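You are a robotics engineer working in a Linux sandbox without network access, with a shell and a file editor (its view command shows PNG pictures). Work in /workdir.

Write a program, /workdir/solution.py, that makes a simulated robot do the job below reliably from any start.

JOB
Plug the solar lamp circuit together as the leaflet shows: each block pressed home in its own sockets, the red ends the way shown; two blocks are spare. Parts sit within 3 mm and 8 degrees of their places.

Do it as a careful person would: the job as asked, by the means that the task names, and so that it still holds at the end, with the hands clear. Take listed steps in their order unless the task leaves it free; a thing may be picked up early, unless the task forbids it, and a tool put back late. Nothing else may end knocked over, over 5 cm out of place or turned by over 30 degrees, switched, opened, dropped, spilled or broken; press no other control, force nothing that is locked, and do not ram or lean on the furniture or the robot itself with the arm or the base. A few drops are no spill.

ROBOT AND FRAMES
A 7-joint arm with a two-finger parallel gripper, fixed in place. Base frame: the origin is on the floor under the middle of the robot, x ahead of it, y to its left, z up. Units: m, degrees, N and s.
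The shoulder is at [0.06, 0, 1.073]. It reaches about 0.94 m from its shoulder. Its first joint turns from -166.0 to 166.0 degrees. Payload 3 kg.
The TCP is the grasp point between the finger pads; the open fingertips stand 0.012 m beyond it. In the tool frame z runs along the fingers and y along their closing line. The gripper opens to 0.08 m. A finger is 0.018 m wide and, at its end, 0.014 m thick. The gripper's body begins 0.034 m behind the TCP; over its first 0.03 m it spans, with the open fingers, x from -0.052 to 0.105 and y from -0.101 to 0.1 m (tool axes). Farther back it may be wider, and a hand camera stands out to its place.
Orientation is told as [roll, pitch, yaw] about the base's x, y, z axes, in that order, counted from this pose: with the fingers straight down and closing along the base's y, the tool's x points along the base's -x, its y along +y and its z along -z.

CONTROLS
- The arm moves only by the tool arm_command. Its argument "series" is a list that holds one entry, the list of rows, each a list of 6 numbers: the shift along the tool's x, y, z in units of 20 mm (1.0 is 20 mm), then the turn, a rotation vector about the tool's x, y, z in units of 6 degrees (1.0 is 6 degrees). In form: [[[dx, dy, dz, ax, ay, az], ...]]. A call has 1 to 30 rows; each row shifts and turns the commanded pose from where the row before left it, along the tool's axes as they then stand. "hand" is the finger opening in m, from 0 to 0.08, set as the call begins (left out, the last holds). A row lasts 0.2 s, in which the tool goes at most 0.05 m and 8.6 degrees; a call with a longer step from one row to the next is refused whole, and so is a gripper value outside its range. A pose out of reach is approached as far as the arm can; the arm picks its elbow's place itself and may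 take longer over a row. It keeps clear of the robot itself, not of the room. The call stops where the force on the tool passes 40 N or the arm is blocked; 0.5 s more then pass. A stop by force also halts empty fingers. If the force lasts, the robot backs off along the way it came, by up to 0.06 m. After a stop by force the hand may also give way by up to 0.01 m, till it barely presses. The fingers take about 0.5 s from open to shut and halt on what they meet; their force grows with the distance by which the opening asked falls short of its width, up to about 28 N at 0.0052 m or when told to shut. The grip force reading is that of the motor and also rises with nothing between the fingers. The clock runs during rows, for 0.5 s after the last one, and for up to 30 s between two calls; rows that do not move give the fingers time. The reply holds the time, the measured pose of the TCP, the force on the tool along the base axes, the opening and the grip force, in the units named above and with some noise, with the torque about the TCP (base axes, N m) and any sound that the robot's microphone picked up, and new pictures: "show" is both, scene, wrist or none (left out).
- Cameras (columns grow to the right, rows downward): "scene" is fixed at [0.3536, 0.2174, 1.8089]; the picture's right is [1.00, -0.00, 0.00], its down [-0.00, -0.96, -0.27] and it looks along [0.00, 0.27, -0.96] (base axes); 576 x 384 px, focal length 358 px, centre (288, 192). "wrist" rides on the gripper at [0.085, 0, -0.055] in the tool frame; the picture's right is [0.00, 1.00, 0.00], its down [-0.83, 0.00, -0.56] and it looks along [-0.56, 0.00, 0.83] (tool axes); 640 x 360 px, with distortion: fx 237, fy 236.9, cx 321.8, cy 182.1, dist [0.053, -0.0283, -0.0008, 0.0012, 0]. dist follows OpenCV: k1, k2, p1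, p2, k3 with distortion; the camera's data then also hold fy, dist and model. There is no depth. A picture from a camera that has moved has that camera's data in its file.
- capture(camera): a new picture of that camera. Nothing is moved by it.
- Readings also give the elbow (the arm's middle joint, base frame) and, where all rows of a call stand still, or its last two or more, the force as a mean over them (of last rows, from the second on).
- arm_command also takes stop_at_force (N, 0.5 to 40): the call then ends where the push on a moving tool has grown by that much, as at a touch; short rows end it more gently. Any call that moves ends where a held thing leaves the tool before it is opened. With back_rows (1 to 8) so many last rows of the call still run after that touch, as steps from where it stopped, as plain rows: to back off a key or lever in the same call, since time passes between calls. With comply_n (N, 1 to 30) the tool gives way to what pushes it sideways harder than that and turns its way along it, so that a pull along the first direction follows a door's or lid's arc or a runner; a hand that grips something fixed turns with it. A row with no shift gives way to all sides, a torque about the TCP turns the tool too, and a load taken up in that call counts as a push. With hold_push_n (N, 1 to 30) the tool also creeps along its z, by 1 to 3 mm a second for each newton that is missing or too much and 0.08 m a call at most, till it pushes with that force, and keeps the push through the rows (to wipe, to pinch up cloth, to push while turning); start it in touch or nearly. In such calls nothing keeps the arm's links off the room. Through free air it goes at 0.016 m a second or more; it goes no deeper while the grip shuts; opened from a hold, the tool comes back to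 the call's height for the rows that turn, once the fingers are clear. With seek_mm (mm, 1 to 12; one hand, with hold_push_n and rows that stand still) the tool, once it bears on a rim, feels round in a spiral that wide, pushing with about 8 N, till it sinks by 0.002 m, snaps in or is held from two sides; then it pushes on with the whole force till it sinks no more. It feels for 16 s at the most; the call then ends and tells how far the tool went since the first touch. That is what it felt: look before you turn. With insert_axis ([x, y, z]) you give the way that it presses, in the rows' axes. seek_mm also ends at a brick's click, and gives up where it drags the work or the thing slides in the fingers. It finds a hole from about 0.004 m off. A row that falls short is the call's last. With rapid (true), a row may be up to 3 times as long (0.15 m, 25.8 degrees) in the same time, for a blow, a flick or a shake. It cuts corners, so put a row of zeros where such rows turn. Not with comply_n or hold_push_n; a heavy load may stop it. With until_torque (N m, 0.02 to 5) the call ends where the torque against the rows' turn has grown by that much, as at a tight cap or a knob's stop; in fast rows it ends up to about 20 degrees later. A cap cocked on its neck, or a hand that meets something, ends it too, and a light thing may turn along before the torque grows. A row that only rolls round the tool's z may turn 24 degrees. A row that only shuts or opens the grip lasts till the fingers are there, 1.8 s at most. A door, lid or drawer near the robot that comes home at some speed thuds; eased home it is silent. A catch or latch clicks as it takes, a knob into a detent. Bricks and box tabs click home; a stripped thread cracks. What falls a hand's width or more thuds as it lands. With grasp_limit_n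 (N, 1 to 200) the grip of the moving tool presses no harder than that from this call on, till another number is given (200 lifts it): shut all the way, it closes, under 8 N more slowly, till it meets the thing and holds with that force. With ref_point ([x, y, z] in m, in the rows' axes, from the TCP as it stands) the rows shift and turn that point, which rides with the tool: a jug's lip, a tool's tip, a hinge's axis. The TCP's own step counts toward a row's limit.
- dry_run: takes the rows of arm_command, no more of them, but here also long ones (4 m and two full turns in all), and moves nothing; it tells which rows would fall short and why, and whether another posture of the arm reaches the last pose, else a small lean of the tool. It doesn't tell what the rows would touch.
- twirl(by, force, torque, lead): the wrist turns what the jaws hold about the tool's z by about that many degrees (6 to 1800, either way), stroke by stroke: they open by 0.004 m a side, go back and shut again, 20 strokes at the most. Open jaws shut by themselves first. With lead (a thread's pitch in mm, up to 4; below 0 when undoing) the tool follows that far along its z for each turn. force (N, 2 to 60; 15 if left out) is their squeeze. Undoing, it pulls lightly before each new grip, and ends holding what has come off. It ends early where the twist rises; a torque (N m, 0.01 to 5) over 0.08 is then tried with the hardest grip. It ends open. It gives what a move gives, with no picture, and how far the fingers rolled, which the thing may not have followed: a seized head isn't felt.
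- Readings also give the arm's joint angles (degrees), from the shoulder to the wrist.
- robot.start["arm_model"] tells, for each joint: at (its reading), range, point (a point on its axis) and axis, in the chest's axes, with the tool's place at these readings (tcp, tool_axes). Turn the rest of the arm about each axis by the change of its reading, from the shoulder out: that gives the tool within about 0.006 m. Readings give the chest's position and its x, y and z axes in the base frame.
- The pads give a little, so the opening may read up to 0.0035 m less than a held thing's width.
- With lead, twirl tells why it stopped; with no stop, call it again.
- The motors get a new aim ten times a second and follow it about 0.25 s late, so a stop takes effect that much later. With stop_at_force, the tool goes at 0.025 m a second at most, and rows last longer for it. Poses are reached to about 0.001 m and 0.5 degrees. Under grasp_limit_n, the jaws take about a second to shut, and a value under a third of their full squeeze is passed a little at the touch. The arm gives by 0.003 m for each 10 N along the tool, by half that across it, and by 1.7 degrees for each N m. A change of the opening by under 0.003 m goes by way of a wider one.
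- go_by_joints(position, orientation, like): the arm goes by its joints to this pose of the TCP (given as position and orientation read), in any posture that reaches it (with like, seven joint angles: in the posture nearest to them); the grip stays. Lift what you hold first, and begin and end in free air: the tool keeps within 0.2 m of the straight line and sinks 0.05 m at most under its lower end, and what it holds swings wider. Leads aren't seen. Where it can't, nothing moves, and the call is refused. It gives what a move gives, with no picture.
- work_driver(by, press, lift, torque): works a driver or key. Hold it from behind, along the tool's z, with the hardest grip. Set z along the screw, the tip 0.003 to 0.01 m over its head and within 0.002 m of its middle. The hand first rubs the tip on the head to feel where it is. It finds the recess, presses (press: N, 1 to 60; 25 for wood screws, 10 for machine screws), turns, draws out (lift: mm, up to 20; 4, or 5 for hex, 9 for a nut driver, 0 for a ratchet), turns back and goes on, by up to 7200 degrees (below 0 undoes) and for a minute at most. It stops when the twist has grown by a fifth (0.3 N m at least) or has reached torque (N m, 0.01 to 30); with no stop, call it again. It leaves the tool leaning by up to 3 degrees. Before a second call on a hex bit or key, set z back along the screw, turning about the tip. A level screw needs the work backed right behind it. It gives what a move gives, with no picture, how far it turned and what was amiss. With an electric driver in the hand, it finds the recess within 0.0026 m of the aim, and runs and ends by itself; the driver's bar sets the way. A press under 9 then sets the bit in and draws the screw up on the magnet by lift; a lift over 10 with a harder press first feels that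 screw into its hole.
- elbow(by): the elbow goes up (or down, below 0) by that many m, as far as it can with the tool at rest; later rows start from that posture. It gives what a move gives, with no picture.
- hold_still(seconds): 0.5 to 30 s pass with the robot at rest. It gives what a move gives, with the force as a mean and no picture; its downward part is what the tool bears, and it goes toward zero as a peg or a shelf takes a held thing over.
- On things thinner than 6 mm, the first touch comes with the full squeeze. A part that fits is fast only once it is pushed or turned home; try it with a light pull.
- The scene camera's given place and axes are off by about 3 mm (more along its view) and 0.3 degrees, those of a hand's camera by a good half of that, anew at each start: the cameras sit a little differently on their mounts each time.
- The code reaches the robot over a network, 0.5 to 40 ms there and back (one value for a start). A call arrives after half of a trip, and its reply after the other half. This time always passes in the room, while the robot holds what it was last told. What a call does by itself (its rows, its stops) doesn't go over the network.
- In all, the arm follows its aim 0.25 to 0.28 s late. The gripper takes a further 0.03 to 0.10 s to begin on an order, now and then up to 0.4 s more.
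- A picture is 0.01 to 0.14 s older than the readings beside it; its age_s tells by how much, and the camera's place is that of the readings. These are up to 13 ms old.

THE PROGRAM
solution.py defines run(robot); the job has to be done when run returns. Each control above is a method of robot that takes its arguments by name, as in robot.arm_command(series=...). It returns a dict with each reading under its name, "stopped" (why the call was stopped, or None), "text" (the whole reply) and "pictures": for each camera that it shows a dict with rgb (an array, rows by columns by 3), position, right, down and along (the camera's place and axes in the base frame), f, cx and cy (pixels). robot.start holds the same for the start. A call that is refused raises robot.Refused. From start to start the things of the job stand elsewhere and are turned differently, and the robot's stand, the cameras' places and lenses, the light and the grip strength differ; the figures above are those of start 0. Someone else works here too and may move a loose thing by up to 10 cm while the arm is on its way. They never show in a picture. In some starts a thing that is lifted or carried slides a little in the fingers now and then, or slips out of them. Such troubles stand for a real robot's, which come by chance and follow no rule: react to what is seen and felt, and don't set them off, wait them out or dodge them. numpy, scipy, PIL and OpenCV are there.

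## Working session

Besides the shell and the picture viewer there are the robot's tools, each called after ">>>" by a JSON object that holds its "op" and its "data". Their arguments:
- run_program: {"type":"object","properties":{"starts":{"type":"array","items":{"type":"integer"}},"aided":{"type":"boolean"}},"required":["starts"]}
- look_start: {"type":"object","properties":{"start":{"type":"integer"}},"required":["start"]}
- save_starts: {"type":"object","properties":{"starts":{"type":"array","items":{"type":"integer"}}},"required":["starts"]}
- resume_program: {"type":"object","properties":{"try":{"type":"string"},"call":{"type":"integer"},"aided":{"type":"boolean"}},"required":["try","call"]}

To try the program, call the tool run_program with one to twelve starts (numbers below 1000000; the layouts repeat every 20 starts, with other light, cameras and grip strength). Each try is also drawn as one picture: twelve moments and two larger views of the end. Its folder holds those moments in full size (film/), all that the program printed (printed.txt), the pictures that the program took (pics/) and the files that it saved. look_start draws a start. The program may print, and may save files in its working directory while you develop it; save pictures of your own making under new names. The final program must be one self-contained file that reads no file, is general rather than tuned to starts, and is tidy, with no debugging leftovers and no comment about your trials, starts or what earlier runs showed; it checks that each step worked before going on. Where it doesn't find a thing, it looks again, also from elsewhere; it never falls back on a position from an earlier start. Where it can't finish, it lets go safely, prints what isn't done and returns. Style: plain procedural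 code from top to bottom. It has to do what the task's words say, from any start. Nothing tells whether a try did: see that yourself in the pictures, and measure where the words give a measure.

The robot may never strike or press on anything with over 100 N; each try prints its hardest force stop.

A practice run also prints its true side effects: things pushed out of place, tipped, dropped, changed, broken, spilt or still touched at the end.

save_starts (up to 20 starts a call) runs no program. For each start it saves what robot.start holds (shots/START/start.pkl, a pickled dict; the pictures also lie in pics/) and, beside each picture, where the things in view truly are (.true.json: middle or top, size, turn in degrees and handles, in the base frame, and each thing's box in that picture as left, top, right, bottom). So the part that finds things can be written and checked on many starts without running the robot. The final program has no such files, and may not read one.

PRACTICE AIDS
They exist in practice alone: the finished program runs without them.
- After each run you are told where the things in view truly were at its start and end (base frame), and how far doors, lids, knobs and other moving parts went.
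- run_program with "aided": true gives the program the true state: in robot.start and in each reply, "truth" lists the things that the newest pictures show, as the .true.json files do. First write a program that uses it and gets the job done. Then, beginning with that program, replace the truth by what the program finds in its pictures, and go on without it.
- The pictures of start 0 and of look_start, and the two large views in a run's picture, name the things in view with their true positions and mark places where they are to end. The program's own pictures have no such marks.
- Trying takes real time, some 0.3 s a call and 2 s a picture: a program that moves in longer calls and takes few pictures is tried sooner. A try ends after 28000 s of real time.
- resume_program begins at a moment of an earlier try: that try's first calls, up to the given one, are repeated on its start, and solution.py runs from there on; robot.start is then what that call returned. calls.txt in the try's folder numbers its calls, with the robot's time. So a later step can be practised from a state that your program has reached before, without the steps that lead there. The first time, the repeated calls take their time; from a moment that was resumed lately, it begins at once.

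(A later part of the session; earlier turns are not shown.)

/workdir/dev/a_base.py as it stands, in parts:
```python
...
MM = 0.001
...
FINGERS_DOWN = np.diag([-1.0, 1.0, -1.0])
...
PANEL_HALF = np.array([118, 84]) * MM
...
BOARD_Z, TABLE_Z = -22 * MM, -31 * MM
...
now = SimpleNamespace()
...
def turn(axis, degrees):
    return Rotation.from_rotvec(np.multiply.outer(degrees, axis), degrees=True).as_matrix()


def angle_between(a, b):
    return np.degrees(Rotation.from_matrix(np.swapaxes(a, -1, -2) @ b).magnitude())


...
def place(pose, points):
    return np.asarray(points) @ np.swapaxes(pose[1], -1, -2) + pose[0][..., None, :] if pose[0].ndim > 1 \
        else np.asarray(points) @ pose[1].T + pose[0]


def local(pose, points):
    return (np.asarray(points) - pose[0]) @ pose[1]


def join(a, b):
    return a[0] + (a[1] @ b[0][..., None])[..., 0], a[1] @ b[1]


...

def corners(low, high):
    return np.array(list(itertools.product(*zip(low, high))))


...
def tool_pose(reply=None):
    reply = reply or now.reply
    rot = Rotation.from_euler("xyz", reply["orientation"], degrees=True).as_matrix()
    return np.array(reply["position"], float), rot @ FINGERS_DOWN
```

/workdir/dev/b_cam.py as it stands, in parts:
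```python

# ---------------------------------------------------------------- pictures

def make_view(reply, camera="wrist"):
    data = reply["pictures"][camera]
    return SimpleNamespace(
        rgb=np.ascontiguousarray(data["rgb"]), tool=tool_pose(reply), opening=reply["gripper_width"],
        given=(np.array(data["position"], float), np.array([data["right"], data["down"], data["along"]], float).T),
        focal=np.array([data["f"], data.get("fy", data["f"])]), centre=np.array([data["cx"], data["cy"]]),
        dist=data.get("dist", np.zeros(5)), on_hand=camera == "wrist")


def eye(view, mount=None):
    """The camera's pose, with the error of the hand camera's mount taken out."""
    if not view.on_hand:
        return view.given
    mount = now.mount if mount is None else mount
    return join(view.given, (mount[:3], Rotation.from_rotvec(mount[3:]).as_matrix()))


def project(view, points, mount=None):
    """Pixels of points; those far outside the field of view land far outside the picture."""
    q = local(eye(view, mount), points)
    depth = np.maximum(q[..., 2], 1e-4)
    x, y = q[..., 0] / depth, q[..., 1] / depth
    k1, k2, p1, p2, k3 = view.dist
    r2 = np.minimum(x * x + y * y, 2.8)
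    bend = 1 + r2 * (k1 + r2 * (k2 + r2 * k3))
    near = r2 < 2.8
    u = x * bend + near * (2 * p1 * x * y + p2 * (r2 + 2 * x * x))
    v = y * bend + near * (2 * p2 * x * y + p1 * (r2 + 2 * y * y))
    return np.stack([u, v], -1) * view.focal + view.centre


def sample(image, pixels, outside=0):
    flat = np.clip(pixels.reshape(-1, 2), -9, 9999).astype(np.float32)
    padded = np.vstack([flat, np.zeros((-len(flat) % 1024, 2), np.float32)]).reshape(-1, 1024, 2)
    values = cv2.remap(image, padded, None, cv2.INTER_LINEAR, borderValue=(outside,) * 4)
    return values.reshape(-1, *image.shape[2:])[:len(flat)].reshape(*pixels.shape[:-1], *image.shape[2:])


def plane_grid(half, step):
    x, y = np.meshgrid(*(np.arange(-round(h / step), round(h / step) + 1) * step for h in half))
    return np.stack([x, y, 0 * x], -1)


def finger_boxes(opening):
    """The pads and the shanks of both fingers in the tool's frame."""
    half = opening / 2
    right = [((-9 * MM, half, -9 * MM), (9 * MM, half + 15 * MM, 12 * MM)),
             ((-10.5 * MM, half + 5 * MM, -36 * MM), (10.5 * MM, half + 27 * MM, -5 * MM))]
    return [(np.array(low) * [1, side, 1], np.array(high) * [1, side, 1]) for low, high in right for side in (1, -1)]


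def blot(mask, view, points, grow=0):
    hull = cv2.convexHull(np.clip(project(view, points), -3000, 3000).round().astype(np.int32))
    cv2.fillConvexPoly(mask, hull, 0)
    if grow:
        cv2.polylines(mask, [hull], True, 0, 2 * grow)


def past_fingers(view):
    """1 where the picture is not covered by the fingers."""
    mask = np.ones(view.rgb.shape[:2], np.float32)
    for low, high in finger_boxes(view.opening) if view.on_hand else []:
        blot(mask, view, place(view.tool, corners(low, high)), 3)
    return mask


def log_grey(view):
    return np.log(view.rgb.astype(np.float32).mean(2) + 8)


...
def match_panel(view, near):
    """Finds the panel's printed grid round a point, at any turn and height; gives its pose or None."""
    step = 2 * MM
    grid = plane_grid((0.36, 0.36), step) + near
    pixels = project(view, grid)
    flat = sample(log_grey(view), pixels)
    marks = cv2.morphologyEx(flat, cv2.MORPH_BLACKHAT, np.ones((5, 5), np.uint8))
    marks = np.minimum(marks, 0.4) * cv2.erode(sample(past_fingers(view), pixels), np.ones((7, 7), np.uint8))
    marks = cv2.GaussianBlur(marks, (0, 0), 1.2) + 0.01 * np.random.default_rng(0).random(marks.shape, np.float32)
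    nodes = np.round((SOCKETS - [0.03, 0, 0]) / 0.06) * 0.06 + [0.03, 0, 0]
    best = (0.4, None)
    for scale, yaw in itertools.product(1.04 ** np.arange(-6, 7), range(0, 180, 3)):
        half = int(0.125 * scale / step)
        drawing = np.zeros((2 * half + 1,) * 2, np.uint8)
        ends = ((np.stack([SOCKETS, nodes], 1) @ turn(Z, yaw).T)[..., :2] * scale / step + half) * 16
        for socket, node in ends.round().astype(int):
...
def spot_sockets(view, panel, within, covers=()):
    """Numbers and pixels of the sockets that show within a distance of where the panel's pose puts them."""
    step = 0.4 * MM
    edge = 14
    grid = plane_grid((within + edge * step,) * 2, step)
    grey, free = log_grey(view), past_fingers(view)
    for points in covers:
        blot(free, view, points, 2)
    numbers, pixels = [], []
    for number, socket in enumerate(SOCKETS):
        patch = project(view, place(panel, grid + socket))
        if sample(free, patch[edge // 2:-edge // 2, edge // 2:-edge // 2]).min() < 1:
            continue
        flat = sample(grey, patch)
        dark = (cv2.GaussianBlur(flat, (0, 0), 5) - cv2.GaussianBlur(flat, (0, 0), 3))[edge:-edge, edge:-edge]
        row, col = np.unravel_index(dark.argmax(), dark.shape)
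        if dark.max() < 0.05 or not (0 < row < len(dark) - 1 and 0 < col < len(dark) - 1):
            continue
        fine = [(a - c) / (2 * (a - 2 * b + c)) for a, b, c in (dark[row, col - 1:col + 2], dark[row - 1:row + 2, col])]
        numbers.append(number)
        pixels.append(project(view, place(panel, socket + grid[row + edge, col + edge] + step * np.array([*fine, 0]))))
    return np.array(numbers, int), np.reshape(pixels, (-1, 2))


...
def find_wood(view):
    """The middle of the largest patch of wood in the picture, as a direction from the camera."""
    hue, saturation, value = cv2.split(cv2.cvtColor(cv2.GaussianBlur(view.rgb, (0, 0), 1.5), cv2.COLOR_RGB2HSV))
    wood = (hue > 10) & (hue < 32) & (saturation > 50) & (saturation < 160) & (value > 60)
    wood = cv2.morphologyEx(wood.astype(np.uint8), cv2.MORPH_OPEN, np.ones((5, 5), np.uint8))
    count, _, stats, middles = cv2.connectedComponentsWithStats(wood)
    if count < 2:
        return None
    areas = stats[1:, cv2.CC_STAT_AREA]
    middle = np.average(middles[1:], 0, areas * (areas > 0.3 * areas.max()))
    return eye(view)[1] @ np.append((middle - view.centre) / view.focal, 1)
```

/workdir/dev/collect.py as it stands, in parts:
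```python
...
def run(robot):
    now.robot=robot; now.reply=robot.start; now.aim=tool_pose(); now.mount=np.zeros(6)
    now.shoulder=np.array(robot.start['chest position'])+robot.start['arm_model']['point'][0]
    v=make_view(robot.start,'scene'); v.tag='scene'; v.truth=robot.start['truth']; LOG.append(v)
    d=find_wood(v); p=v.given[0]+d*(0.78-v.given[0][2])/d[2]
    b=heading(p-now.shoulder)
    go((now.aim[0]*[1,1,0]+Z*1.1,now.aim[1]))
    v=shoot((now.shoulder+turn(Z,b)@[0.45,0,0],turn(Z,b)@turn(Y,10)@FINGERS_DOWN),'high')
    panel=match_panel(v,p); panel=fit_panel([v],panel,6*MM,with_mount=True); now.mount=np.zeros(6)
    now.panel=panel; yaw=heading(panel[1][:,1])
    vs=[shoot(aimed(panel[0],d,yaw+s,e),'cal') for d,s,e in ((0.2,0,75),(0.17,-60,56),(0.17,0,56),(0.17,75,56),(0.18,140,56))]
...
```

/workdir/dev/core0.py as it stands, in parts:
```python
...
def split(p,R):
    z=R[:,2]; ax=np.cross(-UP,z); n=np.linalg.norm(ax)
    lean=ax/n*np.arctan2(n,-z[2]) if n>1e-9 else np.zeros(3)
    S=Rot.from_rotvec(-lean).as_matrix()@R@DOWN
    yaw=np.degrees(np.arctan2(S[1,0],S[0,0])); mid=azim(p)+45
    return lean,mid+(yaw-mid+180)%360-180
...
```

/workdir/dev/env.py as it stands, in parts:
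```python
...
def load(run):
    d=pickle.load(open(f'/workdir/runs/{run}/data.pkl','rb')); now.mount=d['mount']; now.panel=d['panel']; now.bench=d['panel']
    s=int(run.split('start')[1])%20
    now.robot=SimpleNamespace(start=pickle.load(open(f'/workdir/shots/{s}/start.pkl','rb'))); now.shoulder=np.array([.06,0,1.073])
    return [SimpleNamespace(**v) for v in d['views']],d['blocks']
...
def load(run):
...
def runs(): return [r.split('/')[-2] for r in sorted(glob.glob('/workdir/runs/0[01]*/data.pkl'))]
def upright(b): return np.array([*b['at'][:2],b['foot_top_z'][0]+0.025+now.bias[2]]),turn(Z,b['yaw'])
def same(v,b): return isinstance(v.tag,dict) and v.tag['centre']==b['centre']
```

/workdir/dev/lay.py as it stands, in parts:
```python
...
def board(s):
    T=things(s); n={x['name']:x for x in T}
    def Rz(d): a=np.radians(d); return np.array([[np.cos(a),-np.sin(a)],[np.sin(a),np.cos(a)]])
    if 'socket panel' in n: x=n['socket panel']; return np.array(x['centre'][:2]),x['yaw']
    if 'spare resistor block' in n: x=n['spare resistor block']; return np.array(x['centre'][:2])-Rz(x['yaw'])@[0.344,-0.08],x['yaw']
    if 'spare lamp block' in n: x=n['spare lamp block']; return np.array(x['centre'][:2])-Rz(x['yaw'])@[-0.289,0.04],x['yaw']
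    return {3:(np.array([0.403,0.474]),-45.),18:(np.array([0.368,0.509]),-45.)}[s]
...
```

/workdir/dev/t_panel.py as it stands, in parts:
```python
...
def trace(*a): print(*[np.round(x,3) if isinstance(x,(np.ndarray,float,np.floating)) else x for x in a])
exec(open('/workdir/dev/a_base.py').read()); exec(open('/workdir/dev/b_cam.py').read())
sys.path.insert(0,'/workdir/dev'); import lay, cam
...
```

View /workdir/pics/a.png

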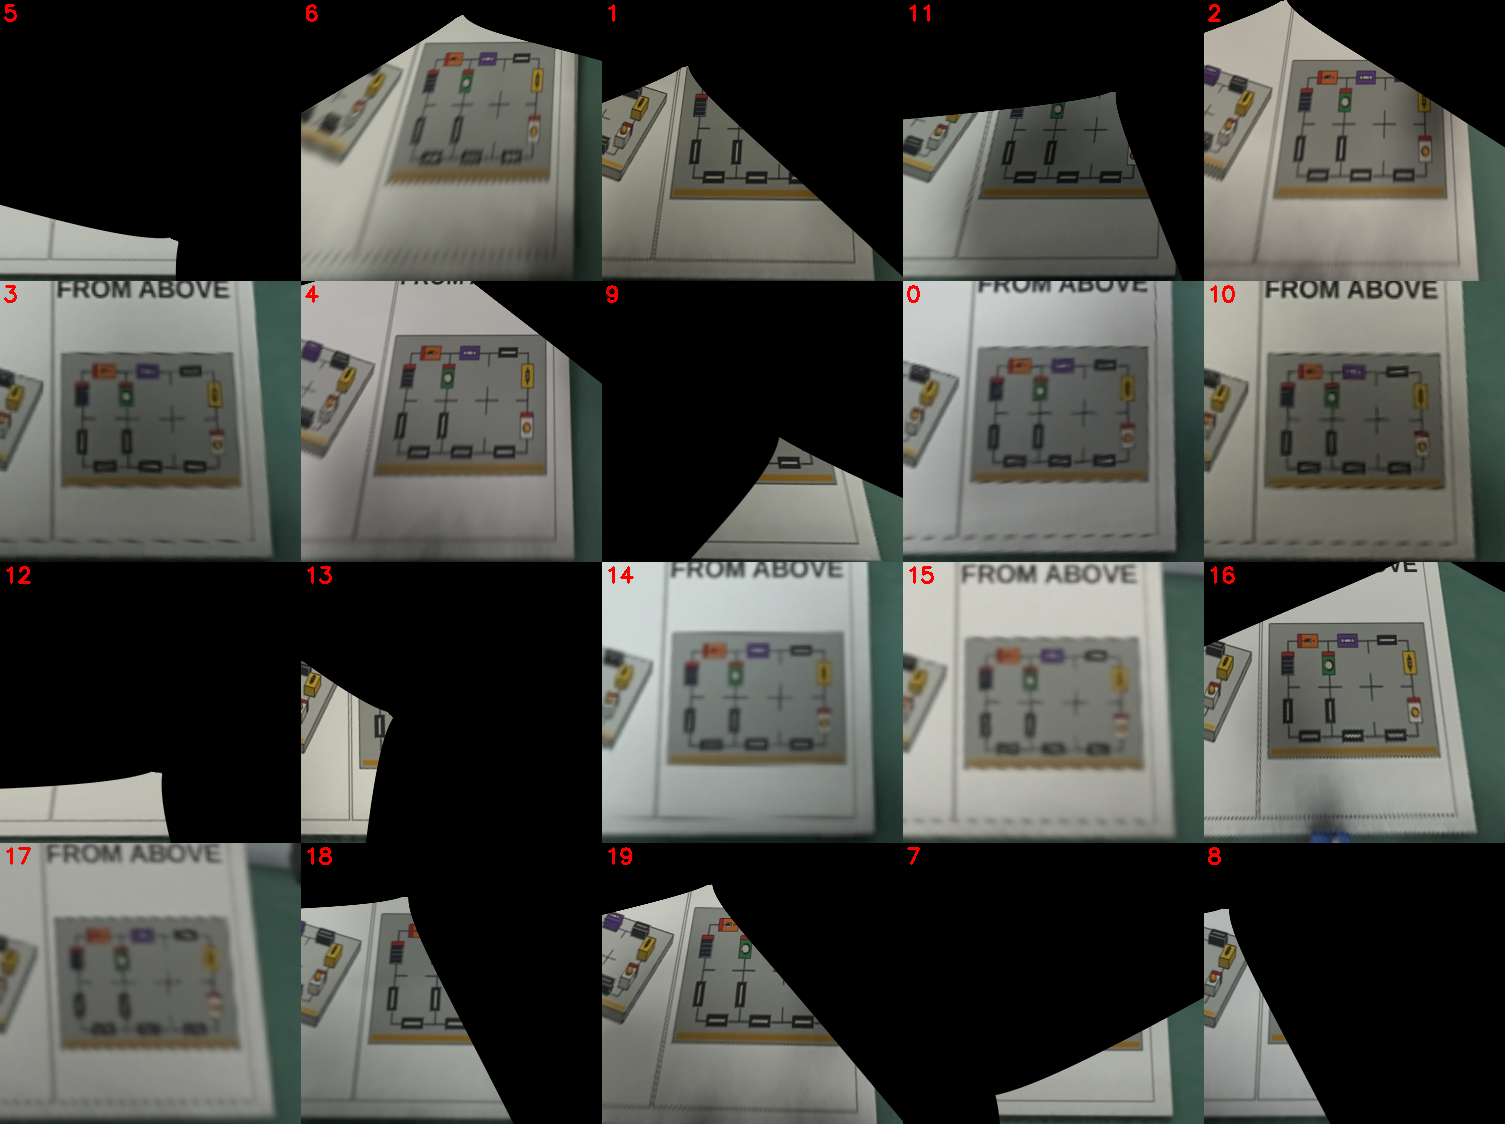

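```bash
cd /workdir && cat > dev/t_col.py <<'E'
exec(open('dev/env.py').read())
from collections import defaultdict
S=defaultdict(list)
rng=np.random.default_rng(0)
for r in runs():
    V,B=load(r)
    W=[v for v in V if v.on_hand]
    pts=np.array([[x,y,0] for x in(-.06,0,.06) for y in(-.03,.03)])
    cs=[]
    for v in W:
        if v.tag not in('high','cal','survey'): continue
        p=project(v,place(now.panel,pts)); ok=sample(past_fingers(v),p)>.99
        cs+=list(sample(v.rgb.astype(np.float32),p)[ok])
    white=np.median(cs,0); print(r,white.round(),np.percentile(np.mean(cs,1),[5,95]).round())
    for v in W:
        im=cv2.GaussianBlur(v.rgb.astype(np.float32),(0,0),0.7)/white; m=past_fingers(v); cam=eye(v)[0]
        allp=[]
        for b in B: blot(m,v,b['at']+corners((-.022,-.022,-.028),(.022,.022,.028)))
        def add(name,P,mask):
            p=project(v,P); ok=sample(mask,p)>.99; S[name]+=list(sample(im,p)[ok])
        q=rng.uniform((-.48,-.21,0),(.48,.15,0),(60,3))
        onb=(abs(q[:,0])<.36)&(q[:,1]>-.15)&(q[:,1]<.115)&((abs(q[:,0])>.15)|(q[:,1]<-.12)); off=(abs(q[:,0])>.385)|(q[:,1]<-.185)|(q[:,1]>.15)
        lm=m.copy(); blot(lm,v,place(now.panel,corners((-.12,-.086,-.022),(.12,.086,0))),2); 
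        add('wood',place(now.panel,q[onb]+[0,0,BOARD_Z]),lm); blot(lm,v,place(now.panel,corners((-.372,-.177,-.031),(.372,.127,-.022))),2)
        add('table',place(now.panel,q[off]+[0,0,TABLE_Z]),lm); add('panel',place(now.panel,pts),m)
        for b in B:
            if not same(v,b) or b['tilt']>0: continue
            P=upright(b); w=.007 if b['kind']=='link' else .009; m2=past_fingers(v)
            for o in B:
                if o is not b and np.linalg.norm(o['at']-cam)<np.linalg.norm(b['at']-cam): blot(m2,v,o['at']+corners((-.02,-.02,-.025),(.02,.02,.025)))
            c=local(P,cam); c/=np.linalg.norm(c); red=b['kind'] in('solar','diode','capacitor','lamp','spare lamp')
            for s in(-1,1):
                if c[1]*s>.3: add(b['kind'],place(P,[[x,s*w,z] for x in(-.01,0,.005) for z in(-.004,.004)]),m2)
                if c[0]*s>.3: add('red' if red and s>0 else b['kind'],place(P,[[s*.015,y,z] for y in(-.003,.003) for z in(-.004,.004)]),m2)
            if b['kind'] in('link',): add('link top',place(P,[[x,y,.011] for x in(-.008,.008) for y in(-.0045,.0045)]),m2); add('stripe',place(P,[[x,0,.011] for x in(-.006,0,.006)]),m2)
            elif b['kind']=='solar': add('solar top',place(P,[[x,y,.012] for x in(-.011,-.005,.001,.007) for y in(-.004,.004)]),m2)
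            elif 'lamp' in b['kind']: add(b['kind']+' dome',place(P,[[-.003,0,z] for z in(.016,.018)]),m2)
            elif b['kind']=='capacitor': add('can',place(P,[np.array([-.002,0,.015])+.006*np.array([c[0],c[1],0])/np.hypot(c[0],c[1])]),m2); add('lid',place(P,[[-.002,0,.022]]),m2)
            else:
                add(b['kind']+' part',place(P,[[x,0,.0135] for x in(-.003,-.001,.001)]),m2)
                add(b['kind']+' top',place(P,[[-.012,y,.011] for y in(-.006,.006)]),m2)
            if red: add('red top',place(P,[[.0125,y,.011] for y in(-.005,.005)]),m2)
pickle.dump(dict(S),open('dev/col.pkl','wb'))
for k,a in S.items():
    a=np.array(a); l=np.log(a+.04); f=np.stack([l[:,0]-l[:,1],l[:,2]-l[:,1],l.mean(1)],1)
    print(f'{k:20s}{len(a):6d}',(np.median(a,0)*100).round(),np.median(f,0).round(2),'lo',np.percentile(f,3,0).round(2),'hi',np.percentile(f,97,0).round(2))
E
python3 dev/t_col.py; python3 -c "import matplotlib; print(matplotlib.__version__)"
```

```text
007_start5 [153. 161. 161.] [112. 212.]
007_start6 [139. 143. 138.] [ 94. 190.]
008_start1 [144. 146. 139.] [ 92. 188.]
008_start11 [143. 151. 152.] [103. 202.]
008_start2 [151. 151. 147.] [ 96. 184.]
008_start3 [150. 158. 160.] [108. 218.]
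008_start4 [148. 149. 152.] [ 96. 201.]
008_start9 [163. 168. 166.] [104. 199.]
009_start0 [179. 187. 194.] [108. 214.]
009_start10 [143. 147. 142.] [102. 188.]
009_start12 [170. 173. 169.] [103. 203.]
009_start13 [170. 172. 168.] [112. 208.]
009_start14 [151. 161. 167.] [116. 213.]
009_start15 [152. 155. 155.] [104. 209.]
009_start16 [148. 154. 153.] [ 98. 180.]
009_start17 [139. 143. 144.] [ 91. 191.]
009_start18 [145. 152. 152.] [ 95. 184.]
009_start19 [167. 173. 172.] [108. 212.]
009_start7 [156. 164. 166.] [102. 198.]
009_start8 [142. 148. 152.] [100. 208.]
wood                  5642 [97. 83. 62.] [ 0.15 -0.27 -0.18] lo [ 0.13 -0.5  -1.22] hi [ 0.29 -0.22  0.14]
table                 3236 [41. 56. 50.] [-0.28 -0.11 -0.64] lo [-0.32 -0.13 -1.22] hi [-0.23 -0.1  -0.41]
panel                 2473 [114. 113. 113.] [-0.   -0.    0.16] lo [-0.01 -0.01 -0.39] hi [0.01 0.   0.35]
link                  2077 [17. 15. 11.] [ 0.12 -0.22 -1.71] lo [-0.27 -0.32 -2.2 ] hi [ 0.19 -0.04 -1.22]
link top              1199 [19. 19. 20.] [-0.01  0.02 -1.46] lo [-0.06 -0.07 -1.72] hi [ 0.05  0.05 -1.18]
stripe                 900 [74. 74. 72.] [ 0.01 -0.01 -0.26] lo [-0.   -0.03 -0.45] hi [ 0.02 -0.   -0.09]
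spare lamp             244 [34. 33. 32.] [ 0.02 -0.03 -0.99] lo [-0.01 -0.09 -1.19] hi [ 0.06 -0.   -0.82]
spare lamp dome        120 [18. 51. 24.] [-0.92 -0.69 -1.12] lo [-1.1  -0.79 -1.32] hi [-0.7  -0.55 -0.91]
red top                501 [60. 19. 18.] [ 1.03 -0.04 -1.14] lo [ 0.57 -0.13 -1.39] hi [ 1.23  0.03 -0.88]
red                    337 [51. 13.  9.] [ 1.17 -0.32 -1.46] lo [ 0.72 -0.47 -1.81] hi [ 1.44 -0.17 -1.02]
can                     50 [ 8. 12. 19.] [-0.24  0.34 -1.83] lo [-0.61  0.17 -2.27] hi [-0.09  0.5  -1.57]
lid                     51 [69. 69. 68.] [ 0.   -0.03 -0.32] lo [-0.01 -0.04 -0.56] hi [ 0.02 -0.02  0.02]
capacitor              229 [19. 38. 20.] [-0.6  -0.6  -1.27] lo [-1.17 -0.66 -1.48] hi [-0.33 -0.44 -1.04]
fuse                   335 [31. 20. 37.] [ 0.38  0.57 -1.14] lo [ 0.27  0.32 -1.51] hi [ 0.44  0.8  -0.84]
fuse part              162 [63. 65. 65.] [-0.03 -0.01 -0.38] lo [-0.05 -0.02 -0.6 ] hi [-0.01  0.01 -0.25]
fuse top               108 [32. 23. 44.] [ 0.3   0.59 -1.01] lo [ 0.2   0.34 -1.22] hi [ 0.38  0.71 -0.74]
lamp dome               96 [78. 52. 14.] [ 0.37 -1.12 -0.83] lo [ 0.35 -1.3  -1.  ] hi [ 0.4  -0.92 -0.62]
lamp                   238 [60. 56. 51.] [ 0.05 -0.08 -0.52] lo [-0.   -0.16 -0.74] hi [ 0.14 -0.04 -0.3 ]
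spare resistor         455 [26. 18. 11.] [ 0.32 -0.4  -1.54] lo [ 0.24 -0.52 -1.83] hi [ 0.43 -0.3  -1.16]
spare resistor part    180 [52. 48. 36.] [ 0.09 -0.27 -0.73] lo [-0.07 -0.39 -1.14] hi [ 0.18 -0.23 -0.48]
spare resistor top     120 [33. 24. 19.] [ 0.28 -0.2  -1.26] lo [ 0.23 -0.27 -1.47] hi [ 0.34 -0.13 -0.97]
solar                  244 [18. 27. 43.] [-0.31  0.44 -1.16] lo [-0.94  0.21 -1.51] hi [-0.03  0.61 -0.92]
solar top              384 [14. 16. 21.] [-0.08  0.19 -1.57] lo [-0.2   0.06 -1.86] hi [-0.02  0.35 -0.99]
resistor               344 [64. 49. 10.] [ 0.23 -1.35 -0.99] lo [ 0.18 -1.74 -1.19] hi [ 0.27 -0.95 -0.75]
resistor part          144 [59. 55. 40.] [ 0.09 -0.28 -0.61] lo [-0.08 -0.42 -0.98] hi [ 0.19 -0.23 -0.38]
resistor top            96 [74. 60. 17.] [ 0.2  -1.09 -0.74] lo [ 0.18 -1.31 -0.89] hi [ 0.22 -0.79 -0.55]
diode part             135 [19. 18. 18.] [ 0.04 -0.02 -1.51] lo [-0.01 -0.06 -1.75] hi [ 0.08  0.02 -0.59]
diode top               90 [70. 37. 18.] [ 0.58 -0.62 -0.91] lo [ 0.5  -0.85 -1.09] hi [ 0.64 -0.47 -0.73]
diode                  194 [58. 29.  8.] [ 0.62 -0.99 -1.22] lo [ 0.51 -1.35 -1.48] hi [ 0.68 -0.56 -0.9 ]Traceback (most recent call last):
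  File "<string>", line 1, in <module>
    import matplotlib; print(matplotlib.__version__)
    ^^^^^^^^^^^^^^^^^
ModuleNotFoundError: No module named 'matplotlib'
```

```bash
cd /workdir && python3 - <<'E'
import pickle,numpy as np
for s in range(0,20,2):
    d=pickle.load(open(f'shots/{s}/start.pkl','rb')); w=d['pictures']['wrist']; sc=d['pictures']['scene']
    print(s,w['rgb'].shape,{k:(np.round(v,4).tolist() if k!='model' else v) for k,v in w.items() if k in('f','fy','cx','cy','dist','model')},np.round(np.subtract(w['position'],d['position']),4),sc['rgb'].shape,sc['f'],sc.get('model'),np.round(sc['position'],2),d['chest position'])
E
```

```text
0 (360, 640, 3) {'f': 237.0, 'cx': 321.8, 'cy': 182.1, 'fy': 236.9, 'dist': [0.053, -0.0283, -0.0008, 0.0012, 0.0], 'model': 'radial'} [-0.0864 -0.0005  0.0546] (384, 576, 3) 357.7 None [0.35 0.22 1.81] [-0.0001, -0.0, 1.0729]
2 (360, 640, 3) {'f': 237.0, 'cx': 321.8, 'cy': 182.1, 'fy': 236.9, 'dist': [0.053, -0.0283, -0.0008, 0.0012, 0.0], 'model': 'radial'} [-0.0862  0.0009  0.0541] (384, 576, 3) 411.7 None [0.21 0.33 1.9 ] [0.0001, -0.0, 1.0731]
4 (360, 640, 3) {'f': 237.0, 'cx': 321.8, 'cy': 182.1, 'fy': 236.9, 'dist': [0.053, -0.0283, -0.0008, 0.0012, 0.0], 'model': 'radial'} [-0.0845 -0.0006  0.0546] (384, 576, 3) 395.4 None [0.28 0.23 1.78] [0.0, 0.0, 1.073]
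6 (360, 640, 3) {'f': 237.0, 'cx': 321.8, 'cy': 182.1, 'fy': 236.9, 'dist': [0.053, -0.0283, -0.0008, 0.0012, 0.0], 'model': 'radial'} [-0.084   0.0002  0.0541] (384, 576, 3) 469.8 None [0.07 0.27 1.79] [0.0001, 0.0002, 1.0728]
8 (360, 640, 3) {'f': 237.0, 'cx': 321.8, 'cy': 182.1, 'fy': 236.9, 'dist': [0.053, -0.0283, -0.0008, 0.0012, 0.0], 'model': 'radial'} [-0.0844 -0.0006  0.0545] (384, 576, 3) 454.7 None [0.24 0.06 1.86] [-0.0001, 0.0001, 1.073]
10 (360, 640, 3) {'f': 237.0, 'cx': 321.8, 'cy': 182.1, 'fy': 236.9, 'dist': [0.053, -0.0283, -0.0008, 0.0012, 0.0], 'model': 'radial'} [-0.0861 -0.0004  0.0543] (384, 576, 3) 388.2 None [0.3  0.04 1.82] [0.0001, 0.0001, 1.0731]
12 (360, 640, 3) {'f': 237.0, 'cx': 321.8, 'cy': 182.1, 'fy': 236.9, 'dist': [0.053, -0.0283, -0.0008, 0.0012, 0.0], 'model': 'radial'} [-0.0852  0.0007  0.0547] (384, 576, 3) 325.4 None [0.47 0.27 1.83] [0.0001, 0.0, 1.0732]
14 (360, 640, 3) {'f': 237.0, 'cx': 321.8, 'cy': 182.1, 'fy': 236.9, 'dist': [0.053, -0.0283, -0.0008, 0.0012, 0.0], 'model': 'radial'} [-0.085  -0.0011  0.0547] (384, 576, 3) 527.5 None [0.07 0.13 1.75] [-0.0, 0.0, 1.0731]
16 (360, 640, 3) {'f': 237.0, 'cx': 321.8, 'cy': 182.1, 'fy': 236.9, 'dist': [0.053, -0.0283, -0.0008, 0.0012, 0.0], 'model': 'radial'} [-0.0862  0.0001  0.0548] (384, 576, 3) 398.6 None [-0.05  0.58  1.73] [-0.0001, -0.0002, 1.0733]
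18 (360, 640, 3) {'f': 237.0, 'cx': 321.8, 'cy': 182.1, 'fy': 236.9, 'dist': [0.053, -0.0283, -0.0008, 0.0012, 0.0], 'model': 'radial'} [-0.086   0.0009  0.0544] (384, 576, 3) 362.7 None [0.25 0.11 1.79] [-0.0, 0.0004, 1.0729]
```

```bash
cd /workdir && cp -r dev /workdir/dev_old && python3 - <<'E'
s=open('dev/b_cam.py').read()
a=s.index('def make_view'); b=s.index('def sample(')
s=s[:a]+'''def make_view(reply, camera="wrist"):
    """A picture without its distortion; free is 1 where neither its rim nor a finger hides the scene."""
    data = reply["pictures"][camera]
    lens = np.array([[data["f"], 0, data["cx"]], [0, data.get("fy", data["f"]), data["cy"]], [0, 0, 1]], float)
    rgb = np.ascontiguousarray(data["rgb"])
    maps = cv2.initUndistortRectifyMap(lens, np.array(data.get("dist", [0.0] * 5)), None, lens, rgb.shape[1::-1], cv2.CV_32F)
    view = SimpleNamespace(
        rgb=cv2.remap(rgb, *maps, cv2.INTER_LANCZOS4, borderMode=cv2.BORDER_REPLICATE), lens=lens,
        free=cv2.remap(np.ones(rgb.shape[:2], np.float32), *maps, cv2.INTER_NEAREST),
        given=(np.array(data["position"], float), np.array([data["right"], data["down"], data["along"]], float).T),
        tool=tool_pose(reply), on_hand=camera == "wrist")
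    for low, high in finger_boxes(reply["gripper_width"]) if view.on_hand else []:
        paint(view.free, view, place(view.tool, corners(low, high)), 0, 2)
    return view


def eye(view, mount=None):
    """The camera's pose, with the error of the hand camera's mount taken out."""
    if not view.on_hand:
        return view.given
    mount = now.mount if mount is None else mount
    return join(view.given, (mount[:3], Rotation.from_rotvec(mount[3:]).as_matrix()))


def project(view, points, mount=None):
    q = local(eye(view, mount), points) @ view.lens.T
    return np.where(q[..., 2:] > MM, q[..., :2] / np.maximum(q[..., 2:], MM), -999)


'''+s[b:]
a=s.index('def blot('); b=s.index('def log_grey')
s=s[:a]+'''def paint(image, view, points, value, grow=0):
    """Fills the outline that a convex body of these points has in the picture."""
    points = points[local(eye(view), points)[:, 2] > 0.01]
    if len(points):
        hull = cv2.convexHull((project(view, points) * 16).round().astype(np.int32))
        cv2.fillConvexPoly(image, hull, value, shift=4)
        if grow:
            cv2.polylines(image, [hull], True, value, 2 * grow, shift=4)


'''+s[b:]
s=s.replace('sample(past_fingers(view), pixels)','sample(view.free, pixels)').replace('log_grey(view), past_fingers(view)','log_grey(view), view.free.copy()').replace('blot(free, view, points, 2)','paint(free, view, points, 0, 2)')
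s=s.replace('return eye(view)[1] @ np.append((middle - view.centre) / view.focal, 1)','return eye(view)[1] @ np.linalg.solve(view.lens, [*middle, 1])')
open('dev/b_cam.py','w').write(s)
s=open('dev/a_base.py').read()
s=s.replace('''def corners(low, high):
    return np.array(list(itertools.product(*zip(low, high))))
''','''def corners(low, high, step=np.inf):
    """A box's corners or, with a step, points all over its faces."""
    sides = [np.linspace(a, b, 2 + int(abs(b - a) / step)) for a, b in zip(low, high)]
    points = np.stack(np.meshgrid(*sides, indexing="ij"), -1).reshape(-1, 3)
    return points[(np.isclose(points, low) | np.isclose(points, high)).any(1)]


def nudged(pose, by):
    """A pose shifted by the first three numbers and turned about its own origin by the last three, in radians."""
    return pose[0] + by[..., :3], Rotation.from_rotvec(by[..., 3:]).as_matrix() @ pose[1]


def climb(rating, spread, rounds, count=60):
    """Searches round zero, with ever closer random samples, for the row of numbers that is rated best."""
    random = np.random.default_rng(0)
    mean, scatter = np.zeros(len(spread)), np.eye(len(spread))
    weights = np.log(count / 4 + 0.5) - np.log(np.arange(1, count // 4 + 1))
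    weights /= weights.sum()
    for _ in range(rounds):
        steps = random.standard_normal((count, len(spread))) @ np.linalg.cholesky(scatter).T
        steps[0] = 0
        steps = steps[np.argsort(-rating((mean + steps) * spread))[:len(weights)]]
        mean, scatter = mean + weights @ steps, 0.45 * scatter + 0.55 * steps.T * weights @ steps
    return mean * spread
''')
open('dev/a_base.py','w').write(s)
E
cat > dev/c_scene.py <<'E'


# ---------------------------------------------------------------- colours and scenery

# Beside the panel's grey: log of red over green, log of blue over green, log of brightness; then the spread of each.
COLOURS = {
    "table": (-0.28, -0.11, -0.75, 0.03, 0.02, 0.25), "wood": (0.15, -0.27, -0.18, 0.025, 0.04, 0.25),
    "dim wood": (0.24, -0.42, -0.85, 0.05, 0.08, 0.35), "grey": (0, 0, 0, 0.02, 0.03, 0.3),
    "ink": (0, 0, -0.9, 0.03, 0.04, 0.45), "paper": (0.01, -0.04, 0.05, 0.025, 0.035, 0.3),
    "black": (0.02, -0.13, -1.7, 0.13, 0.12, 0.24), "stripe": (0, -0.01, -0.5, 0.03, 0.04, 0.35),
    "metal": (0.03, -0.14, -0.8, 0.12, 0.13, 0.4), "red": (1.08, -0.17, -1.3, 0.2, 0.15, 0.25),
    "blue": (-0.38, 0.45, -1.18, 0.22, 0.13, 0.22), "navy": (-0.13, 0.24, -1.55, 0.1, 0.11, 0.33),
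    "orange": (0.6, -0.87, -1.1, 0.06, 0.22, 0.24), "green": (-0.68, -0.58, -1.22, 0.22, 0.09, 0.22),
    "purple": (0.35, 0.57, -1.1, 0.07, 0.14, 0.22), "yellow": (0.22, -1.27, -0.9, 0.04, 0.24, 0.22),
    "amber": (0.37, -1.1, -0.83, 0.05, 0.18, 0.22), "white": (0.04, -0.07, -0.42, 0.04, 0.05, 0.22),
    "slate": (0.02, -0.03, -0.92, 0.03, 0.04, 0.18), "brown": (0.31, -0.35, -1.48, 0.055, 0.09, 0.2),
    "beige": (0.09, -0.28, -0.67, 0.07, 0.08, 0.25)}
ANY_COLOUR = 0.15

# What each kind of scenery shows, and what share of it may be of any colour.
SCENERY = {
    "room": ({"grey": 0.2, "ink": 0.2, "table": 0.2}, 0.4), "table": ({"table": 1}, 0.03),
    "leaflet": ({"paper": 0.6, "ink": 0.15}, 0.25), "board": ({"wood": 0.7, "dim wood": 0.3}, 0.03),
    "label": ({"green": 0.5, "grey": 0.2, "wood": 0.1}, 0.3), "rail": ({"wood": 0.4, "dim wood": 0.5, "brown": 0.1}, 0.03),
    "panel": ({"grey": 0.7, "ink": 0.2, "white": 0.1}, 0.03), "stripe": ({"yellow": 0.7, "grey": 0.2}, 0.1)}

# Boxes in the bench's frame, which is the panel's as long as that stands in its place on the board.
TABLE = (-0.58, -0.225, -0.06), (0.58, 0.55, TABLE_Z)
BOARD = (-0.37, -0.175, TABLE_Z), (0.37, 0.125, BOARD_Z)
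LABEL = (-0.06, -0.172, BOARD_Z), (0.06, -0.154, BOARD_Z)
RAILS = [((min(s * 0.139, s * end), y - 0.011, BOARD_Z), (max(s * 0.139, s * end), y + 0.011, -6 * MM))
         for s in (-1, 1) for y, end in ((-0.08, 0.365), (0.04, 0.313))]
PANEL = (*-PANEL_HALF, BOARD_Z), (*PANEL_HALF, 0)
STRIPE = (-0.112, -0.08, 0), (0.112, -0.074, 0)
# The leaflet's frame lies in the middle of its lower front edge; its sheet leans back from there.
SHEET, SHEET_LEAN, LEAFLET_DEPTH = ((-0.21, 0, 0), (0.21, 0.297, 0)), 63.2, 0.193


def find_white(views):
    """The colour of the panel, by which all others are judged."""
    spots = place(now.panel, [[x, y, 0] for x in (-0.06, 0, 0.06) for y in (-0.03, 0.03)])
    found = [sample(view.rgb, project(view, spots))[sample(view.free, project(view, spots)) == 1] for view in views]
    return np.median(np.vstack(found), 0).astype(np.float32)


def tones(view):
    logs = np.log(cv2.GaussianBlur(view.rgb.astype(np.float32), (0, 0), 0.6) / now.white + np.float32(0.04))
    return logs @ np.array([[1, 0, 1 / 3], [-1, -1, 1 / 3], [0, 1, 1 / 3]], np.float32)


def likeness(tone, colour):
    """The log of how likely a tone is on a surface of that colour."""
    colour = np.asarray(colour, np.float32)
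    off = sum(((tone[..., k] - colour[..., k]) / colour[..., 3 + k]) ** 2 for k in range(3))
    return -4.5 * np.log1p(off / 6) - np.log(14 * colour[..., 3:].prod(-1))


def sheet_pose(leaflet):
    return leaflet[0], leaflet[1] @ turn(X, SHEET_LEAN)


def scenery():
    """Name, pose and box of all that is not a block, from the farthest to the nearest."""
    return [("table", now.bench, TABLE), ("leaflet", sheet_pose(now.leaflet), SHEET), ("board", now.bench, BOARD),
            ("label", now.bench, LABEL), *[("rail", now.bench, rail) for rail in RAILS],
            ("panel", now.panel, PANEL), ("stripe", now.panel, STRIPE)]


def study(view):
    """Adds to a view each pixel's tone, how well the scenery explains it, and how much of an edge it is."""
    tone = tones(view)
    zones = np.zeros(view.free.shape, np.uint8)
    for name, pose, box in scenery():
        paint(zones, view, place(pose, corners(*box, 0.03)), list(SCENERY).index(name))
    names = sorted({name for shares, _ in SCENERY.values() for name in shares})
    shares = np.array([[shares.get(name, 0) for name in names] + [rest] for shares, rest in SCENERY.values()], np.float32)
    shares = cv2.blur(shares[zones], (5, 5))
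    explained = shares[..., -1] * ANY_COLOUR + sum(shares[..., k] * np.exp(likeness(tone, COLOURS[name])) for k, name in enumerate(names))
    view.tone = np.dstack([tone, np.log(explained)]).astype(np.float32)
    root = np.sqrt(cv2.GaussianBlur(view.rgb.astype(np.float32), (0, 0), 0.7) / now.white)
    slope = np.sqrt(sum(cv2.Sobel(root, -1, k, 1 - k, scale=1 / 8) ** 2 for k in (0, 1)).sum(2))
    view.edge = slope / (cv2.dilate(slope, np.ones((5, 5), np.uint8)) + np.float32(0.03))
    return view


def fit_outline(views, pose, face, box, colours, spread):
    """Shifts and turns a pose on the table till a flat face of one of these colours stands out from the green.
    Gives the pose and a mark from -1 to 1."""
    (left, front, _), (right, back, top) = box
    points, signs = [], []
    for gap in (-0.02, -0.008, -0.003, 0.003, 0.008, 0.02):
        ring = [(x, y) for x in np.linspace(left - gap, right + gap, 30) for y in (front - gap, back + gap)]
        ring += [(x, y) for y in np.linspace(front - gap, back + gap, 20) for x in (left - gap, right + gap)]
        points += [(x, y, top) for x, y in ring]
        signs += [-np.sign(gap)] * len(ring)
    points = place(face((np.zeros(3), np.eye(3))), points)
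    signs = np.array(signs) * (points[:, 2] < 0.08)
    maps = []
    for view in views:
        tone = tones(view)
        own, green = np.max([likeness(tone, COLOURS[name]) for name in colours], 0), likeness(tone, COLOURS["table"])
        maps.append(np.dstack([(np.clip(own + 2, 0, 1) - np.clip(green + 2, 0, 1)) * view.free, view.free]))

    def moved(by, start):
        return nudged(start, by @ np.eye(6)[[0, 1, 5]])

    def sums(by, start):
        world = place(moved(by, start), points[signs != 0])
        seen = sum(sample(image, project(view, world)) for view, image in zip(views, maps))
        return (seen[..., 0] / np.maximum(seen[..., 1], 1)) @ signs[signs != 0], np.minimum(seen[..., 1], 1).sum(-1)

    pose = moved(climb(lambda by: sums(by, pose)[0], np.array(spread), 5, 240), pose)
    pose = moved(climb(lambda by: sums(by, pose)[0], np.array(spread) / 5, 12, 32), pose)
    total, count = sums(np.zeros(3), pose)
    return pose, total / max(count, 100)


def fit_board(views):
    return fit_outline(views, now.panel, lambda pose: pose, BOARD, ("wood", "dim wood"), (0.02, 0.02, 0.05))


def fit_leaflet(views, near):
    return fit_outline(views, near, sheet_pose, SHEET, ("paper", "ink"), (0.08, 0.04, 0.2))
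E
cat > dev/env.py <<'E'
import pickle,time,sys,glob,os
def trace(*a): print(*[np.round(x,3) if isinstance(x,(np.ndarray,float,np.floating)) else x for x in a])
def quiet(*a): pass
for f in sorted(glob.glob('/workdir/dev/[a-h]_*.py')): exec(compile(open(f).read(),f,'exec'))
np.set_printoptions(suppress=True,linewidth=200)
sys.path.insert(0,'/workdir/dev'); import lay
def old_view(d):
    e=Rotation.from_matrix(d['tool'][1]@FINGERS_DOWN).as_euler('xyz',degrees=True); R=d['given'][1]
    pic=dict(rgb=d['rgb'],position=d['given'][0],right=R[:,0],down=R[:,1],along=R[:,2],f=d['focal'][0],fy=d['focal'][1],cx=d['centre'][0],cy=d['centre'][1],dist=list(d['dist']))
    n='wrist' if d['on_hand'] else 'scene'
    v=make_view(dict(position=d['tool'][0],orientation=e,gripper_width=d['opening'],pictures={n:pic}),n); v.tag=d['tag']; v.truth=d['truth']; return v
def load(run):
    d=pickle.load(open(f'/workdir/runs/{run}/data.pkl','rb')); s=int(run.split('start')[1])%20
    now.robot=SimpleNamespace(start=pickle.load(open(f'/workdir/shots/{s}/start.pkl','rb'))); now.shoulder=np.array([.06,0,1.073])
    now.panel,now.mount=pickle.load(open(f'/workdir/runs/{run}/cal.pkl','rb')); now.bench=now.panel
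    V=[old_view(v) for v in d['views']]; B=d['blocks']
    c,y=lay.board(s); now.bias=now.panel[0]-[*c,.781]
    for b in B: b['kind']=b['name'][:-6]; b['at']=np.array(b['centre'])+now.bias
    x=[x for v in V for x in (v.truth or []) if 'leaflet' in x['name']][0]; R=turn(Z,x['yaw'])
    now.leaflet=(np.array([*x['centre'][:2],0.75])+now.bias+R@[0,-0.0965,0],R)
    now.white=find_white([v for v in V if v.tag in('high','cal','survey')]); now.blocks=[]
    return V,B
def crop(v,p,half=45,sc=2.5,img=None):
    c=project(v,np.array(p)); im=cv2.getRectSubPix(v.rgb if img is None else img,(2*half,2*half),tuple(map(float,c)))
    return cv2.resize(im,None,fx=sc,fy=sc,interpolation=cv2.INTER_CUBIC)[::-1,::-1]
def sheet(ims,cols,out='/workdir/pics/a.png'):
    h=max(i.shape[0] for i in ims); w=max(i.shape[1] for i in ims)
    ims=[cv2.copyMakeBorder(np.ascontiguousarray(i),0,h-i.shape[0],0,w-i.shape[1],0) for i in ims]
    while len(ims)%cols: ims.append(ims[0]*0)
    cv2.imwrite(out,np.vstack([np.hstack(ims[i:i+cols]) for i in range(0,len(ims),cols)])[:,:,::-1])
def runs(): return sorted([r.split('/')[-2] for r in glob.glob('/workdir/runs/00[789]*/data.pkl')],key=lambda r:int(r.split('start')[1]))
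def upright(b): return np.array([*b['at'][:2],b['foot_top_z'][0]+0.025+now.bias[2]]),turn(Z,b['yaw'])
def same(v,b): return isinstance(v.tag,dict) and v.tag['centre']==b['centre']
E
cat > dev/t_scene.py <<'E'
exec(open('dev/env.py').read())
ims=[]
for r in runs():
    V,B=load(r); S=[v for v in V if v.tag in('high','survey')]
    t=time.time(); b,q=fit_board(S); t1=time.time()
    l,q2=fit_leaflet(S,join(now.bench,(np.array([0,0.2,TABLE_Z]),np.eye(3))))
    print(r,'board',(local(now.panel,b[0])*1000).round(1),round(angle_between(b[1],now.panel[1]),2),round(q,2),'leaf',(local(now.leaflet,l[0])*1000).round(1),round(angle_between(l[1],now.leaflet[1]),1),round(q2,2),round(t1-t,1),round(time.time()-t1,1))
    g=place(sheet_pose(l),plane_grid((0.055,0.045),0.0005)[::-1]+[0.15,0.07,0]); W=[v for v in V if v.on_hand]
    def sc(v):
        p=project(v,g[::20,::20]); return (sample(v.free,p).mean()>.99)*abs(np.linalg.det(np.cov(p.reshape(-1,2).T)))
    v=max(W,key=sc); im=sample(v.rgb,project(v,g)); cv2.putText(im,r[9:],(3,14),0,.5,(255,0,0),2); ims.append(im)
sheet(ims,5)
E
python3 dev/t_scene.py
```

```text
009_start0 board [ 0.1 -0.3  0. ] 0.03 0.87 leaf [2.  0.5 0. ] 0.7 0.94 2.1 0.4
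008_start1 board [ 0.4 -0.2  0. ] 0.03 0.89 leaf [0.5 1.5 0. ] 0.3 0.94 0.9 0.4
008_start2 board [ 0.1 -0.1  0. ] 0.04 0.88 leaf [ 0.8 -0.4  0. ] 0.1 0.88 0.9 0.5
008_start3 board [ 0.5 -0.5  0. ] 0.11 0.92 leaf [0.1 0.2 0. ] 0.2 0.93 0.9 0.4
008_start4 board [ 0.  -0.2  0. ] 0.03 0.92 leaf [2.4 0.4 0. ] 0.4 0.92 1.2 0.5
007_start5 board [-0.   0.1  0. ] 0.03 0.91 leaf [0.9 0.8 0. ] 0.5 0.85 0.9 0.5
007_start6 board [ 0.2 -0.1  0. ] 0.02 0.9 leaf [ 1.2 -0.   0. ] 0.4 0.83 0.7 0.4
009_start7 board [ 0.3 -0.6  0. ] 0.08 0.9 leaf [-0.4  1.   0. ] 0.1 0.81 0.9 0.4
009_start8 board [-0.  -0.1  0. ] 0.09 0.91 leaf [0.6 1.5 0. ] 0.3 0.91 1.0 0.5
008_start9 board [ 0.5 -0.5  0. ] 0.05 0.91 leaf [0.9 1.9 0. ] 0.4 0.92 1.0 0.5
009_start10 board [ 0.3 -0.1  0. ] 0.11 0.91 leaf [-0.1  0.6  0. ] 0.3 0.95 0.9 0.4
008_start11 board [0.1 0.3 0. ] 0.07 0.92 leaf [2.5 1.3 0. ] 0.1 0.92 0.9 0.5
009_start12 board [ 0. -0.  0.] 0.01 0.88 leaf [0.7 0.1 0. ] 0.0 0.89 0.9 0.5
009_start13 board [ 0.4 -0.5  0. ] 0.02 0.89 leaf [-0.9  1.5  0. ] 0.7 0.89 0.6 0.3
009_start14 board [0.  0.1 0. ] 0.06 0.92 leaf [0.4 0.9 0. ] 0.0 0.93 0.7 0.4
009_start15 board [ 0.3 -0.1  0. ] 0.03 0.93 leaf [1.1 0.5 0. ] 0.2 0.88 0.9 0.4
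009_start16 board [ 0.2 -0.2  0. ] 0.1 0.91 leaf [1.4 1.  0. ] 0.3 0.9 0.8 0.4
009_start17 board [0.2 0.1 0. ] 0.04 0.88 leaf [ 0.8 -0.3  0. ] 0.1 0.95 0.9 0.5
009_start18 board [ 0.4 -0.   0. ] 0.02 0.89 leaf [0.4 0.9 0. ] 0.2 0.94 1.3 0.4
009_start19 board [ 0.2 -0.3  0. ] 0.11 0.9 leaf [1.  0.7 0. ] 0.4 0.92 0.8 0.5
```

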